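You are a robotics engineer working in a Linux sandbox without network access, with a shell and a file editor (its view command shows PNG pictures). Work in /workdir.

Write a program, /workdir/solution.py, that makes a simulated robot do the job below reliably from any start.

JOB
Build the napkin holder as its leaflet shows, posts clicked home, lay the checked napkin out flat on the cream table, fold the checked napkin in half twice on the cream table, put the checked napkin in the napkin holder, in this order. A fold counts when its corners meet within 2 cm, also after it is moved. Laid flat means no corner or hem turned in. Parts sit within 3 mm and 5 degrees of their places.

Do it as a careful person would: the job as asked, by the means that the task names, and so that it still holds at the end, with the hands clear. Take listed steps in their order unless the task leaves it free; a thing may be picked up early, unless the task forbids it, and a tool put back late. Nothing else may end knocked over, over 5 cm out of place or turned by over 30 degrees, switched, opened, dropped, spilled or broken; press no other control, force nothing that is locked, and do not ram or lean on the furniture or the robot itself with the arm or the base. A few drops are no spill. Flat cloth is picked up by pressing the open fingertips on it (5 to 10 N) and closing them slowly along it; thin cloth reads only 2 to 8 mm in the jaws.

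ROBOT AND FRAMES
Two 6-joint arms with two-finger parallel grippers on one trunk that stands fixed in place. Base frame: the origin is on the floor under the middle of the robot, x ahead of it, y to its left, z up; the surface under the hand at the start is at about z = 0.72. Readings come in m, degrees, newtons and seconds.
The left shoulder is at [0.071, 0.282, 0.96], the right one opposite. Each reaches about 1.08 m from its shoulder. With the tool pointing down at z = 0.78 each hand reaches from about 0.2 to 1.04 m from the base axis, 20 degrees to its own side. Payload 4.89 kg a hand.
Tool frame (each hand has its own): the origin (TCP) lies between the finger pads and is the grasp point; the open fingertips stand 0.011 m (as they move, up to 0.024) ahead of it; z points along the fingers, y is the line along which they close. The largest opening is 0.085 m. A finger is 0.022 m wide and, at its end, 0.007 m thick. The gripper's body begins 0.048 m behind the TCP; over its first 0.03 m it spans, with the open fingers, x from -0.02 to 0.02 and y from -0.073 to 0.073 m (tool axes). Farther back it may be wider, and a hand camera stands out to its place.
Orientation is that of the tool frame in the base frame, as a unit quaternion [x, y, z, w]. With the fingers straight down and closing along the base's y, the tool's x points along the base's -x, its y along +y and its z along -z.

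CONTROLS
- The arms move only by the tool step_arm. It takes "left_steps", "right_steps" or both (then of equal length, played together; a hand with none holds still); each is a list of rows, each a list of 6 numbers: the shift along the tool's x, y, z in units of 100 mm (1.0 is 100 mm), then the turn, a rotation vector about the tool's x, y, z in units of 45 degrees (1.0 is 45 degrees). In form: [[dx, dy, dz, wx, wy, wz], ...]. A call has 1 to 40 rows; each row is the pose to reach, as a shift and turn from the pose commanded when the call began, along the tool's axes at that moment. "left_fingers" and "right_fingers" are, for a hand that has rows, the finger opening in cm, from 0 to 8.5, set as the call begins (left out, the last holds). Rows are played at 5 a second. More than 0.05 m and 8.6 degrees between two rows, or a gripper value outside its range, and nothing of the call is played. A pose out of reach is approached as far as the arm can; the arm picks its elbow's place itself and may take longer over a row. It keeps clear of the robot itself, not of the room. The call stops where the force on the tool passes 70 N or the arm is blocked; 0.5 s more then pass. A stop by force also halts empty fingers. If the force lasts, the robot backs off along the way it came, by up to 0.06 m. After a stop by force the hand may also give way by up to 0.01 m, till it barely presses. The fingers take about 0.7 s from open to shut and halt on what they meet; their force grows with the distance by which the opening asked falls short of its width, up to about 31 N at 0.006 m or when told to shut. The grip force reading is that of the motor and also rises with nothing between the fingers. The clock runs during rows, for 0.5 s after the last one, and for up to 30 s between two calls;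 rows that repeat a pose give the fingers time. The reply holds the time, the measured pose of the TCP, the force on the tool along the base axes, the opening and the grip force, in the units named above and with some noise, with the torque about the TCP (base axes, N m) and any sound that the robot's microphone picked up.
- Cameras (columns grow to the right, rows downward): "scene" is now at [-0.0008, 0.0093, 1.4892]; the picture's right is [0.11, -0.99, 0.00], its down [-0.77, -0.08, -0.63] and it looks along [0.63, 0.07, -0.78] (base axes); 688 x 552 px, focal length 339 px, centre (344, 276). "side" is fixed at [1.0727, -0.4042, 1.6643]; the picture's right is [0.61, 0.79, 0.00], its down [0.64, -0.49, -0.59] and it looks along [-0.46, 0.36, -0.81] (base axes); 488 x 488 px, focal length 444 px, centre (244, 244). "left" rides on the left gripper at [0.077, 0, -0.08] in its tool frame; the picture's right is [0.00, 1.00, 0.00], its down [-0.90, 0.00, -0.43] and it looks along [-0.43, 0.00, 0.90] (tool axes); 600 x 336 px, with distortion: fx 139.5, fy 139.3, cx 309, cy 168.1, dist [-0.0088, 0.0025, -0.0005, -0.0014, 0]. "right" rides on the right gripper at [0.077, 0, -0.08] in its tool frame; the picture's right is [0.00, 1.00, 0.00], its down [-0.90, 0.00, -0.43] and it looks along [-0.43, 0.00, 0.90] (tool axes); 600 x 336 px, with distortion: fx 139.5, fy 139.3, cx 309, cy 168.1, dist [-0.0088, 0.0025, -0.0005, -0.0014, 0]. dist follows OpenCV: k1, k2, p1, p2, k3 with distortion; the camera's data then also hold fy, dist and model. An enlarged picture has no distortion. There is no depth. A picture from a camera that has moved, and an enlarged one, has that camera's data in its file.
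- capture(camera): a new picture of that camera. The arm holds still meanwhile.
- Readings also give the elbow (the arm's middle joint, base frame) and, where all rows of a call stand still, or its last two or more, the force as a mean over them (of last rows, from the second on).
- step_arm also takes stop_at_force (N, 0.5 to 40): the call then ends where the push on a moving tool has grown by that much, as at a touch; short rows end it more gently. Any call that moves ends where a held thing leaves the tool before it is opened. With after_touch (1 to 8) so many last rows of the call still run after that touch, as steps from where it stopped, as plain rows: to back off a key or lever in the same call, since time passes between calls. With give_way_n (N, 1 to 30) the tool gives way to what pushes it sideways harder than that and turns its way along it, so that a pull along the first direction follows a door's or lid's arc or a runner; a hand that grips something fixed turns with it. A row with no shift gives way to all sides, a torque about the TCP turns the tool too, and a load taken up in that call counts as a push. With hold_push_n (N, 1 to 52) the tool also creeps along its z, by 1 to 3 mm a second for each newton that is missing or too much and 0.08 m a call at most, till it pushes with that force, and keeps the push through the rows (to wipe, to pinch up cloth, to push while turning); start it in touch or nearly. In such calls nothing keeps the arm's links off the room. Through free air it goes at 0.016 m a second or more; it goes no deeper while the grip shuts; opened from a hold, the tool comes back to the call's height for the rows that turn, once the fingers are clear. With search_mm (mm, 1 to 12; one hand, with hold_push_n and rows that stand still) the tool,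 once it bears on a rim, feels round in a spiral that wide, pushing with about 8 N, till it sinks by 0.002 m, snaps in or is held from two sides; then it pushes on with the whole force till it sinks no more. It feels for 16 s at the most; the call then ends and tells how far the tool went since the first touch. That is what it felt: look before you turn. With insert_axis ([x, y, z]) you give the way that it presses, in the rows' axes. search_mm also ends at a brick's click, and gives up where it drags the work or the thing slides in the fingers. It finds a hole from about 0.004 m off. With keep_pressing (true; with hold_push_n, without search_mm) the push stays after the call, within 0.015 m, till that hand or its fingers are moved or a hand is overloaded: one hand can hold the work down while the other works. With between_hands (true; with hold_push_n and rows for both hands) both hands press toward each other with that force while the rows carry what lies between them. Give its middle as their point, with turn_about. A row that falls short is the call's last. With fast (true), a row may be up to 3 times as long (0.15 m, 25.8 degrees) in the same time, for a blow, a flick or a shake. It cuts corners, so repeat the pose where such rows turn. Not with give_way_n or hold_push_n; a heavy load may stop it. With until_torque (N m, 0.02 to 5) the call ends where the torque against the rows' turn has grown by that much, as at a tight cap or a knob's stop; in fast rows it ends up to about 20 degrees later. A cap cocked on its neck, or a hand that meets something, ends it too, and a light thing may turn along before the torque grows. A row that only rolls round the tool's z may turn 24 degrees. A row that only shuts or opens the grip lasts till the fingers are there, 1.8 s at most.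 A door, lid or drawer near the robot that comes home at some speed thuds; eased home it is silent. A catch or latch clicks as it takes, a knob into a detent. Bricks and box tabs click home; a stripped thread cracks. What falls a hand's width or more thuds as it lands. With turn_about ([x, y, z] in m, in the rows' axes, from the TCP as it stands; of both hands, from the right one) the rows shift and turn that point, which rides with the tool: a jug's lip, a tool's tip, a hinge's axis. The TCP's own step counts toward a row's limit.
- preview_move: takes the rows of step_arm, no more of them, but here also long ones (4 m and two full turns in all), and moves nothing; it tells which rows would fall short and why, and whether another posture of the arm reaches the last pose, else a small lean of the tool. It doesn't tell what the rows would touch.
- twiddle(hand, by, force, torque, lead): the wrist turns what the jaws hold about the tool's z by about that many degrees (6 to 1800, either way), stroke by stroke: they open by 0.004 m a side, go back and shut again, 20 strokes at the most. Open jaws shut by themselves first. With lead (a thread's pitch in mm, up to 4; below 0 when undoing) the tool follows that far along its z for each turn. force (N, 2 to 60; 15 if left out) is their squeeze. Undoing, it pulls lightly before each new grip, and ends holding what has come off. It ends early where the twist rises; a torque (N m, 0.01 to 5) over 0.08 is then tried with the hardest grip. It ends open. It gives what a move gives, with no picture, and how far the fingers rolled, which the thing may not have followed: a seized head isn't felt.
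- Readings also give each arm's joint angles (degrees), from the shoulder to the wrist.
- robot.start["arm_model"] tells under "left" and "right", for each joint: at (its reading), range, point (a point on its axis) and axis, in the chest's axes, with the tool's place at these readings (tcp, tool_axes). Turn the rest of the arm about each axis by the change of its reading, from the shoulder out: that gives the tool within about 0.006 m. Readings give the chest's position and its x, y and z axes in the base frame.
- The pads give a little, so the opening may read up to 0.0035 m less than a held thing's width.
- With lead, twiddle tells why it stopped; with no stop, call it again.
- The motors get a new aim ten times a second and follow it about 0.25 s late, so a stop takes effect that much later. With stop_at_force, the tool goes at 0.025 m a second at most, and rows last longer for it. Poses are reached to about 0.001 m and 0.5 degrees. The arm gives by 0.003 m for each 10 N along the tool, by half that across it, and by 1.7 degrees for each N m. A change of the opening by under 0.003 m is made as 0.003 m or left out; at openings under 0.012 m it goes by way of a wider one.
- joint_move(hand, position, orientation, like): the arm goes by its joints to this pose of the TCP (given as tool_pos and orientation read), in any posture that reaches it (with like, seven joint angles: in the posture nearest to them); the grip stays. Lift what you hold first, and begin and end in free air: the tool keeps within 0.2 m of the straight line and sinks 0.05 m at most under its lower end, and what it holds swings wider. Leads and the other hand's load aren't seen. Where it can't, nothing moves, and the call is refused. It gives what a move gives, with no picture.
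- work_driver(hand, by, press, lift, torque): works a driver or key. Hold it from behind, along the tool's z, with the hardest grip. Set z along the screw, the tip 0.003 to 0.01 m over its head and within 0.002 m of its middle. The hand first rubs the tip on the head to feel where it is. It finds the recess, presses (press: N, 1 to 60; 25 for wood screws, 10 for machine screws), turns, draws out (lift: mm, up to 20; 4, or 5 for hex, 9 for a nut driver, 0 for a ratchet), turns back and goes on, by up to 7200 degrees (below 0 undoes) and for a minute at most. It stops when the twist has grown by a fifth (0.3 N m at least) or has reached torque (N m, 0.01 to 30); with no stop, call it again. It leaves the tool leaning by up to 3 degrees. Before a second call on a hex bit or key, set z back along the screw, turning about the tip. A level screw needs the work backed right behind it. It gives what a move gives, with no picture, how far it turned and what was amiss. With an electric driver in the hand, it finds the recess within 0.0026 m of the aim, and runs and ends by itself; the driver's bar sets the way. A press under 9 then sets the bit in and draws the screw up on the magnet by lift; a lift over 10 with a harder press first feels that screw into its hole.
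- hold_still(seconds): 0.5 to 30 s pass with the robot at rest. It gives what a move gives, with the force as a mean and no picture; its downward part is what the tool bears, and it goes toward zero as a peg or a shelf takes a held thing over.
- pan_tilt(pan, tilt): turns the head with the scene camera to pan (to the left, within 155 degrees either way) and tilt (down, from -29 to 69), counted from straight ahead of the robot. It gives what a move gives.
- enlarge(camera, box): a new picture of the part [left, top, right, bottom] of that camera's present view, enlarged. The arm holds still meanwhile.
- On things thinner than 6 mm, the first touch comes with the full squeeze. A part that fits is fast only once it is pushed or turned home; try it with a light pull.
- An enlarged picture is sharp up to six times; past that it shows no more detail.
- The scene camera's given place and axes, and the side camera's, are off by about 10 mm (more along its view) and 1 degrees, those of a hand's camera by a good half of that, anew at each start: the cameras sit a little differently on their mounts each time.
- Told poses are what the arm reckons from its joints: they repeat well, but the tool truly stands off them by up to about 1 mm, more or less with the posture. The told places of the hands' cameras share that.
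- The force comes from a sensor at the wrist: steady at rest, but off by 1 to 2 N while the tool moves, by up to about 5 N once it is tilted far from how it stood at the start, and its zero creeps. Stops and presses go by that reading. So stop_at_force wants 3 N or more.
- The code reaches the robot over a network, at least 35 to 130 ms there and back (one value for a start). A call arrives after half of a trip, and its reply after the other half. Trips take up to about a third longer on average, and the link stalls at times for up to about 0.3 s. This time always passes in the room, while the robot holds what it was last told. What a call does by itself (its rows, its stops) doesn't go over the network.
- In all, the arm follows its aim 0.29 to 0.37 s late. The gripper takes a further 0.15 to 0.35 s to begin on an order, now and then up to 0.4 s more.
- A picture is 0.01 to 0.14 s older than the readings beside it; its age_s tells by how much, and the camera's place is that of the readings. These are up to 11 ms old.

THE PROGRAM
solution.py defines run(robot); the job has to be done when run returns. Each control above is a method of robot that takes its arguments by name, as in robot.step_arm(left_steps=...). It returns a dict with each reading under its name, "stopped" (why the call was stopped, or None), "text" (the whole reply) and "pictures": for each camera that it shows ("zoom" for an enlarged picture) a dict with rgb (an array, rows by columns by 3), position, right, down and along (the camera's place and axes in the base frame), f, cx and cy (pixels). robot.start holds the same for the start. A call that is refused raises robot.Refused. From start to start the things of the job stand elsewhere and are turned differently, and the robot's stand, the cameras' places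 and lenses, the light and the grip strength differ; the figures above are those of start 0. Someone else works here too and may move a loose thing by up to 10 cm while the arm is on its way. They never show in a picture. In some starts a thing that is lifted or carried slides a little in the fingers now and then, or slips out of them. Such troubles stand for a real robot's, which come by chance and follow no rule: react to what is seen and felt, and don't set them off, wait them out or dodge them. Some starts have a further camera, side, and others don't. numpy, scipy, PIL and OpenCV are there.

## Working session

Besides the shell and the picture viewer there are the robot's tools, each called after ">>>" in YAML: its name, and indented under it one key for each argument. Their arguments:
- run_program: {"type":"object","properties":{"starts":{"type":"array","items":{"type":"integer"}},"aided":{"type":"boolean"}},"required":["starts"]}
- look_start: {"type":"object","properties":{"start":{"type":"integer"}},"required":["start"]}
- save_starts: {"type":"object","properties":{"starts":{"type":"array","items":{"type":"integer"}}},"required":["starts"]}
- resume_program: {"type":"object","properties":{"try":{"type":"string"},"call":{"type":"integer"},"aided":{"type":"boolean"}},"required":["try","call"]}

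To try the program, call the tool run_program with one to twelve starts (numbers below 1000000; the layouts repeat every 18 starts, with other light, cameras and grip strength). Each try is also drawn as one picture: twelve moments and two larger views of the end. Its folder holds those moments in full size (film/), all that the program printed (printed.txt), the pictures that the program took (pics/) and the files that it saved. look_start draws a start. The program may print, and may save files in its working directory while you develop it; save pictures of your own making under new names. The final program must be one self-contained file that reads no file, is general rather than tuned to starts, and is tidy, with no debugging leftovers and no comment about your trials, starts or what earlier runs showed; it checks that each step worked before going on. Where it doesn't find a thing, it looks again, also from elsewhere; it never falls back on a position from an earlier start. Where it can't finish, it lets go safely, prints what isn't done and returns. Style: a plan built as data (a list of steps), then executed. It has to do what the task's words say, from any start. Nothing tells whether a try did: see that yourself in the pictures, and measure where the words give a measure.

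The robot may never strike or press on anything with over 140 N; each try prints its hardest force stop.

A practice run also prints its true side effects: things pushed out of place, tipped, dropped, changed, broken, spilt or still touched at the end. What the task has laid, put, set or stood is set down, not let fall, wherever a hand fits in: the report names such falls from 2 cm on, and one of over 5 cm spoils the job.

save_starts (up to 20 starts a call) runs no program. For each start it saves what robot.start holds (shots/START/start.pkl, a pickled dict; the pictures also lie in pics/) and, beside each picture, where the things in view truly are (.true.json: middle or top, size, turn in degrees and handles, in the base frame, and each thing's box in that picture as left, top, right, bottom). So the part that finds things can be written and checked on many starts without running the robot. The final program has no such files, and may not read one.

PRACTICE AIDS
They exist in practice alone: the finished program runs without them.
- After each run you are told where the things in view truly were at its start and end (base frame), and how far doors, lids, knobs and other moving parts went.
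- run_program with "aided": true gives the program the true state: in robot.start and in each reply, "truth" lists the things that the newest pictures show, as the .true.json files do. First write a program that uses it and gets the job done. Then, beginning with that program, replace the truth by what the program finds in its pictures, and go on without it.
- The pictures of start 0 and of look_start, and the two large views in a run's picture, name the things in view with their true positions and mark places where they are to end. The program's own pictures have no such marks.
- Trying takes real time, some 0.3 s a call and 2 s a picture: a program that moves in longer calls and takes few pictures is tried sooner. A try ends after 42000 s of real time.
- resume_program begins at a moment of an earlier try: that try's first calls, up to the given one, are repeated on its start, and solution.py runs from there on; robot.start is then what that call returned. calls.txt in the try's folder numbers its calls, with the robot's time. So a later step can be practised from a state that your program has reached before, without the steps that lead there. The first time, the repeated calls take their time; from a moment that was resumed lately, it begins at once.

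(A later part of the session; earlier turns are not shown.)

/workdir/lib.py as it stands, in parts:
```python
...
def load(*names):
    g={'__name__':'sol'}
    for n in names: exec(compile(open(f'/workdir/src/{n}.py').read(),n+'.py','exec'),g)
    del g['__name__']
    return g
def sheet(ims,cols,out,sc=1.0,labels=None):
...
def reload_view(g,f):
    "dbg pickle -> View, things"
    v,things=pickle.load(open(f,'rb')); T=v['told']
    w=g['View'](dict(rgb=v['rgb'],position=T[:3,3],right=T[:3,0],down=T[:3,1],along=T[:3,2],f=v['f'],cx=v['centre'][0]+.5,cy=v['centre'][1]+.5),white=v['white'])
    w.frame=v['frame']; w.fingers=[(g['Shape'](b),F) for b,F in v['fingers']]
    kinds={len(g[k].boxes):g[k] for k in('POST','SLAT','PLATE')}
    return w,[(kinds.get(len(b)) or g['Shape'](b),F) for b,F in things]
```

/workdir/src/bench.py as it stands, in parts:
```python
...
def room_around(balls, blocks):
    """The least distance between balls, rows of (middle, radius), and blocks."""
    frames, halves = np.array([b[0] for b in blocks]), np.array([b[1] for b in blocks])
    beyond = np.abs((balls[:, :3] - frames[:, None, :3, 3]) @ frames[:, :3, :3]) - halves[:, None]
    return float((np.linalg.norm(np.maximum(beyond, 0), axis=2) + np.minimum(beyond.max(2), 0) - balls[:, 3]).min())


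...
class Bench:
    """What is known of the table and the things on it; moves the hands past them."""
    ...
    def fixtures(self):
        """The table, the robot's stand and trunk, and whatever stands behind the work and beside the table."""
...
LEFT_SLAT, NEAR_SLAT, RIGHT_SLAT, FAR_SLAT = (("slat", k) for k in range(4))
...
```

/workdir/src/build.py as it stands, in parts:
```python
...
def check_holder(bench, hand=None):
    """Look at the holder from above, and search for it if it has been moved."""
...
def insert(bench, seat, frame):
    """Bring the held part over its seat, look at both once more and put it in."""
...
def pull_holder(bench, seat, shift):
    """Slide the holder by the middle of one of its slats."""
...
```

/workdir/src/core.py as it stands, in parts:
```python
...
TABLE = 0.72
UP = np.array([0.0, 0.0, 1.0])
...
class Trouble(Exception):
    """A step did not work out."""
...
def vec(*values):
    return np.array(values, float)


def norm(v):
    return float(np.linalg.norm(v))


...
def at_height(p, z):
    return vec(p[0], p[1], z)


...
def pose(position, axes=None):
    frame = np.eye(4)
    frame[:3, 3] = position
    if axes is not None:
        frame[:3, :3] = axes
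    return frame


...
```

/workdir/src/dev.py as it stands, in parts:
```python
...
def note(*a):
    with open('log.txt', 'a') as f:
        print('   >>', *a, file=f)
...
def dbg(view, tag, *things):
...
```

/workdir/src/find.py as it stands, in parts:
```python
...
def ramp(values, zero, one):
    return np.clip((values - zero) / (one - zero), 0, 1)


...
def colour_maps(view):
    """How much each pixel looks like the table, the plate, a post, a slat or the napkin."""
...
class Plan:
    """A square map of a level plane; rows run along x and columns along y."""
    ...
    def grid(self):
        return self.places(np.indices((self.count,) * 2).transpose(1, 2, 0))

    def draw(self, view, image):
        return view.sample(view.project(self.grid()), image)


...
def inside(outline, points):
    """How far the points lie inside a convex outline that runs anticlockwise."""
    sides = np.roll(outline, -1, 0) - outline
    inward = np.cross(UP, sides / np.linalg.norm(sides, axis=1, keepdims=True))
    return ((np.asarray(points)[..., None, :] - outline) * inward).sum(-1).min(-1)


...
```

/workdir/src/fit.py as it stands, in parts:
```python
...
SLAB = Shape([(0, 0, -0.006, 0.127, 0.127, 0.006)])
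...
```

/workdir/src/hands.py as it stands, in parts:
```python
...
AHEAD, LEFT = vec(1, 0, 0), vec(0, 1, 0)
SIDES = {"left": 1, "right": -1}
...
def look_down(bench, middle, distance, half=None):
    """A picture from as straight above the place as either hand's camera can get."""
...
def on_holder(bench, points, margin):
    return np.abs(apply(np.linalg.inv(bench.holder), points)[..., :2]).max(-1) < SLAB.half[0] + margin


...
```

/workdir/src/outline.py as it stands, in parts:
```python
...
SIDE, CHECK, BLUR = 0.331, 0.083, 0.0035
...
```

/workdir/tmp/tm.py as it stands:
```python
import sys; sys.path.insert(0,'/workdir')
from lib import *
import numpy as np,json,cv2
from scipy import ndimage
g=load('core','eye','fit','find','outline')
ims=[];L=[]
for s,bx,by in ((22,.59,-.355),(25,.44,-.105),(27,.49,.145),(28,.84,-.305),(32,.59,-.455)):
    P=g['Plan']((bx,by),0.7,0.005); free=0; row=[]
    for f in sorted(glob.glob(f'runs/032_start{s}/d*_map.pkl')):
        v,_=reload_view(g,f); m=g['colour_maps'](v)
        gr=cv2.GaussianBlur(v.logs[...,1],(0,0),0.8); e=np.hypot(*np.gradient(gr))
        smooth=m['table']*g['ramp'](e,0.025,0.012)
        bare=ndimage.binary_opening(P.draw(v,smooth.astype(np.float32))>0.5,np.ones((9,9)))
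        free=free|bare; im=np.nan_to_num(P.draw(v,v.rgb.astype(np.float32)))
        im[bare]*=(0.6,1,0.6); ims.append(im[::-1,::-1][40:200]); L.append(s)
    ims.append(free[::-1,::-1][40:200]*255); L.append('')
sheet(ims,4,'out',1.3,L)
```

```bash
cd /workdir && python3 - <<'E'
import json,glob
for n in range(18):
    seen={}
    for f in glob.glob(f'shots/{n}/pics/*.true.json'):
        T=json.load(open(f)); T=T if isinstance(T,list) else T.get('things',T)
        for t in T:
            if 'leaf' in t['name']: seen=t
    print(n,{k:v for k,v in seen.items() if k not in('box','name')})
E
python3 tmp/tm.py
```

```text
0 {}
1 {'centre': [1.089, -0.161, 0.853], 'size': [0.42, 0.193, 0.265], 'yaw': -85.0, 'tilt': 0, 'foot_top_z': [0.72, 0.985]}
2 {}
3 {}
4 {}
5 {}
6 {}
7 {'centre': [0.684, -0.355, 0.853], 'size': [0.42, 0.193, 0.265], 'yaw': -91.0, 'tilt': 0, 'foot_top_z': [0.72, 0.985]}
8 {'centre': [0.981, -0.334, 0.853], 'size': [0.42, 0.193, 0.265], 'yaw': -98.0, 'tilt': 0, 'foot_top_z': [0.72, 0.985]}
9 {'centre': [0.784, -0.056, 0.853], 'size': [0.42, 0.193, 0.265], 'yaw': -81.0, 'tilt': 0, 'foot_top_z': [0.72, 0.985]}
10 {}
11 {}
12 {'centre': [1.109, -0.195, 0.853], 'size': [0.42, 0.193, 0.265], 'yaw': -87.0, 'tilt': 0, 'foot_top_z': [0.72, 0.985]}
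13 {}
14 {}
15 {}
16 {'centre': [0.821, -0.305, 0.853], 'size': [0.42, 0.193, 0.265], 'yaw': -93.0, 'tilt': 0, 'foot_top_z': [0.72, 0.985]}
17 {'centre': [0.999, -0.226, 0.853], 'size': [0.42, 0.193, 0.265], 'yaw': -87.0, 'tilt': 0, 'foot_top_z': [0.72, 0.985]}
```

View /workdir/tmp/out.png

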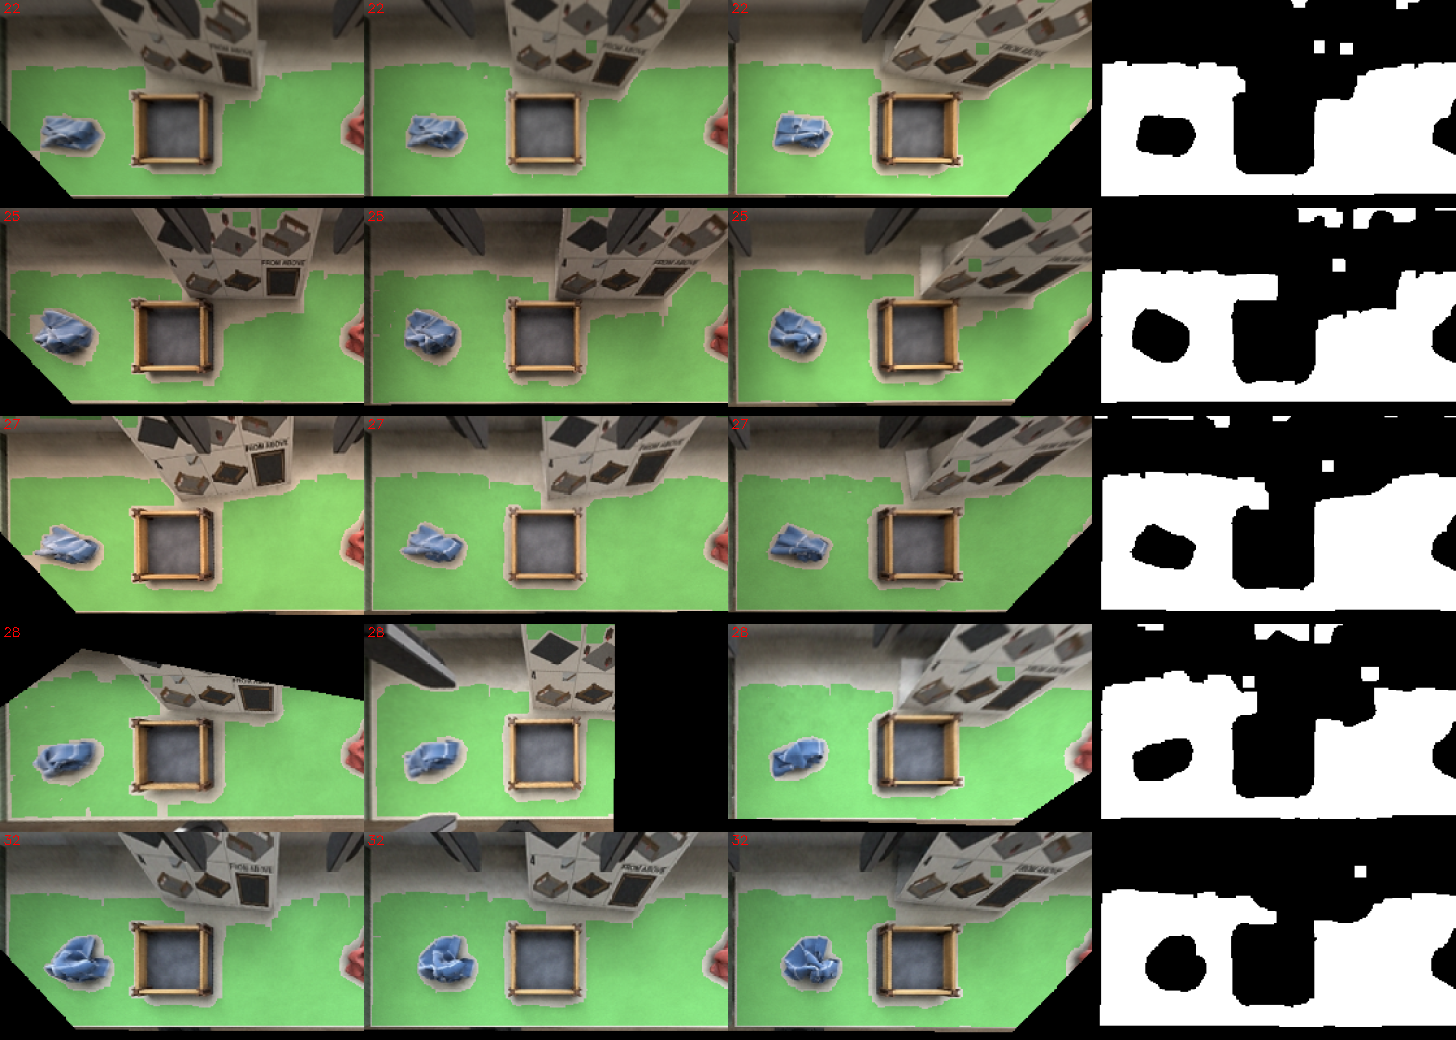

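```bash
cd /workdir && cat > src/room.py <<'E'


# ---------------------------------------------------------------- a place for the napkin

def bare_cells(view, plan):
    """Where the view shows smooth table or the napkin."""
    maps = colour_maps(view)
    grain = np.hypot(*np.gradient(cv2.GaussianBlur(view.logs[..., 1], (0, 0), 0.8)))
    napkin = ndimage.binary_opening(plan.draw(view, maps["napkin"]) > 0.5, iterations=2)
    smooth = plan.draw(view, maps["table"] * ramp(grain, 0.05, 0.025)) > 0.5
    return ndimage.binary_opening(smooth | ndimage.binary_dilation(napkin, iterations=10), np.ones((13, 13)))


def survey(bench):
    """Find how far the things behind the holder reach; tells how far the holder can slide to the right."""
    holder = bench.holder[:3, 3]
    plan = Plan(holder, 0.9, 0.005)
    places = plan.grid()
    free = on_holder(bench, places, 0.035)
    for y in (-0.35, 0, 0.4):
        view = look_down(bench, at_height(holder + LEFT * y, TABLE), 0.5)
        free |= bare_cells(view, plan)
        dbg(view, 'map')
    taken = ~ndimage.binary_closing(free, iterations=3) & (inside(bench.table, places) > 0.04)
    taken = places[ndimage.binary_opening(taken, np.ones((5, 5)))] - holder
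    behind = taken[(taken[:, 0] > 0.12) & (taken[:, 0] < 0.26) & (np.abs(taken[:, 1]) < 0.45)] + holder
    if len(behind):
        bench.back, bench.back_end = max(bench.back, behind[:, 0].min()), behind[:, 1].max() + 0.02
    beside = taken[(np.abs(taken[:, 0]) < 0.1) & (taken[:, 1] < 0)]
    return min(0.45, -beside[:, 1].max(initial=-1) - SLAB.half[0] - 0.02)


def clearance(bench, points, blocks):
    """How far the points on the table stay from its edge and from the blocks."""
    balls = np.c_[points[:, :2], np.full(len(points), TABLE + 0.01), np.zeros(len(points))]
    return min(inside(bench.table, points).min(), room_around(balls, blocks))


def rim_of(middle, along, length, width):
    """Points round a rectangle whose length lies along that way."""
    spots = np.array([(a, b) for a in (-0.5, 0, 0.5) for b in (-0.5, 0, 0.5)])
    return middle + spots @ (along * length, np.cross(UP, along) * width)


def strain(bench, spot):
    """How awkward it is for the arms to work on a napkin that is spread out about the spot."""
    total = 0.0
    for hand, side in SIDES.items():
        near, far = (norm(at_height(spot + vec(x, side * SIDE / 2, 0) - bench.rig.arms[hand].root, 0))
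                     for x in (-SIDE / 2, SIDE / 2))
        total += (max(0, far - 0.8) / 0.1) ** 2 + (max(0, 0.45 - near) / 0.07) ** 2
    return total + (max(0, 0.57 - spot[0]) / 0.06) ** 2 + (max(0, abs(spot[1]) - 0.05) / 0.12) ** 2


def make_room(bench):
    """Choose a free spot for the napkin that both hands reach, and slide the holder to the right of it."""
    bench.heap = None
    check_holder(bench)
    run, holder, blocks = survey(bench), bench.holder[:3, 3], bench.fixtures()[1:]

    def cost(spot):
        shift = max(0, holder[1] - spot[1] + 0.43)
        spare = clearance(bench, rim_of(spot, AHEAD, SIDE, SIDE + 0.08), blocks)
        if spare < 0.01 or shift > run + 0.07:
            return np.inf
        return strain(bench, spot) + shift + 20 * max(0, shift - run) + 40 * max(0, 0.035 - spare)

    bench.spot = min(Plan(holder, 0.6, 0.015).grid().reshape(-1, 3), key=cost)
    if cost(bench.spot) == np.inf:
        raise Trouble("there is no room on the table for the napkin")
    shift = min(run, holder[1] - bench.spot[1] + 0.43)
    note('room', bench.spot, 'run', run, 'shift', shift, 'back', bench.back, bench.back_end, 'holder', holder)
    if shift > 0.025:
        pull_holder(bench, RIGHT_SLAT, -LEFT * shift)
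E
cat > tmp/tm2.py <<'E'
import sys; sys.path.insert(0,'/workdir')
from lib import *
import numpy as np,json,cv2,types,time
g=load('core','eye','fit','find','outline','bench','build','hands','room'); globals().update(g)
g['dbg']=lambda *a:None; g['note']=print; g['check_holder']=lambda *a:None; g['pull_holder']=lambda *a:None
ims=[];L=[]
for s,bx,by in ((22,.59,-.355),(25,.44,-.105),(27,.49,.145),(28,.84,-.305),(32,.59,-.455)):
    views=[reload_view(g,f)[0] for f in sorted(glob.glob(f'runs/032_start{s}/d*_map.pkl'))]
    st=pickle.load(open(sorted(glob.glob(f'runs/032_start{s}/d*_state.pk'))[0],'rb'))
    b=Bench(types.SimpleNamespace(start=pickle.load(open('shots/0/start.pkl','rb'))))
    b.holder=pose(vec(bx,by,.732)); b.table=st['table']; b.back=bx+.147
    it=iter(views); g['look_down']=lambda *a:next(it)
    t=time.time(); make_room(b); print(s,round(time.time()-t,1),(b.table-(bx,by,0))[:,:2].round(2).tolist())
    P=Plan((bx,by),0.9,0.005); free=0
    for v in views:
        bare=bare_cells(v,P); free=free|bare; im=np.nan_to_num(P.draw(v,v.rgb.astype(np.float32))); im[bare]*=(0.6,1,0.6); ims.append(im[::-1,::-1][90:240,40:330]); L.append(s)
    ims.append(free[::-1,::-1][90:240,40:330]*255); L.append('')
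sheet(ims,4,'out',1.3,L)
E
python3 tmp/tm2.py
```

```text
room [0.635 0.05  0.72 ] run 0.45 shift 0.025000000000000078 back 0.737 -0.20499999999999988 holder [ 0.59  -0.355  0.732]
22 0.6 [[-0.26, -0.9], [0.31, -0.9], [0.31, 0.67], [-0.26, 0.67]]
room [0.575 0.105 0.72 ] run 0.45 shift 0.22000000000000003 back 0.587 -0.12500000000000014 holder [ 0.44  -0.105  0.732]
25 0.6 [[-0.25, 0.67], [-0.25, -0.9], [0.32, -0.9], [0.32, 0.67]]
room [0.475 0.07  0.72 ] run 0.45 shift 0.45 back 0.6549999999999999 0.165 holder [0.49  0.145 0.732]
27 0.6 [[-0.26, -0.9], [0.31, -0.9], [0.31, 0.67], [-0.26, 0.67]]
room [0.765 0.01  0.72 ] run 0.45 shift 0.1150000000000001 back 0.987 -0.24500000000000002 holder [ 0.84  -0.305  0.732]
28 0.6 [[-0.25, -0.9], [0.32, -0.9], [0.32, 0.67], [-0.25, 0.67]]
room [ 0.62  -0.035  0.72 ] run 0.45 shift 0.009999999999999898 back 0.7549999999999999 -0.37 holder [ 0.59  -0.455  0.732]
32 0.6 [[-0.25, 0.67], [-0.25, -0.9], [0.32, -0.9], [0.32, 0.67]]
```

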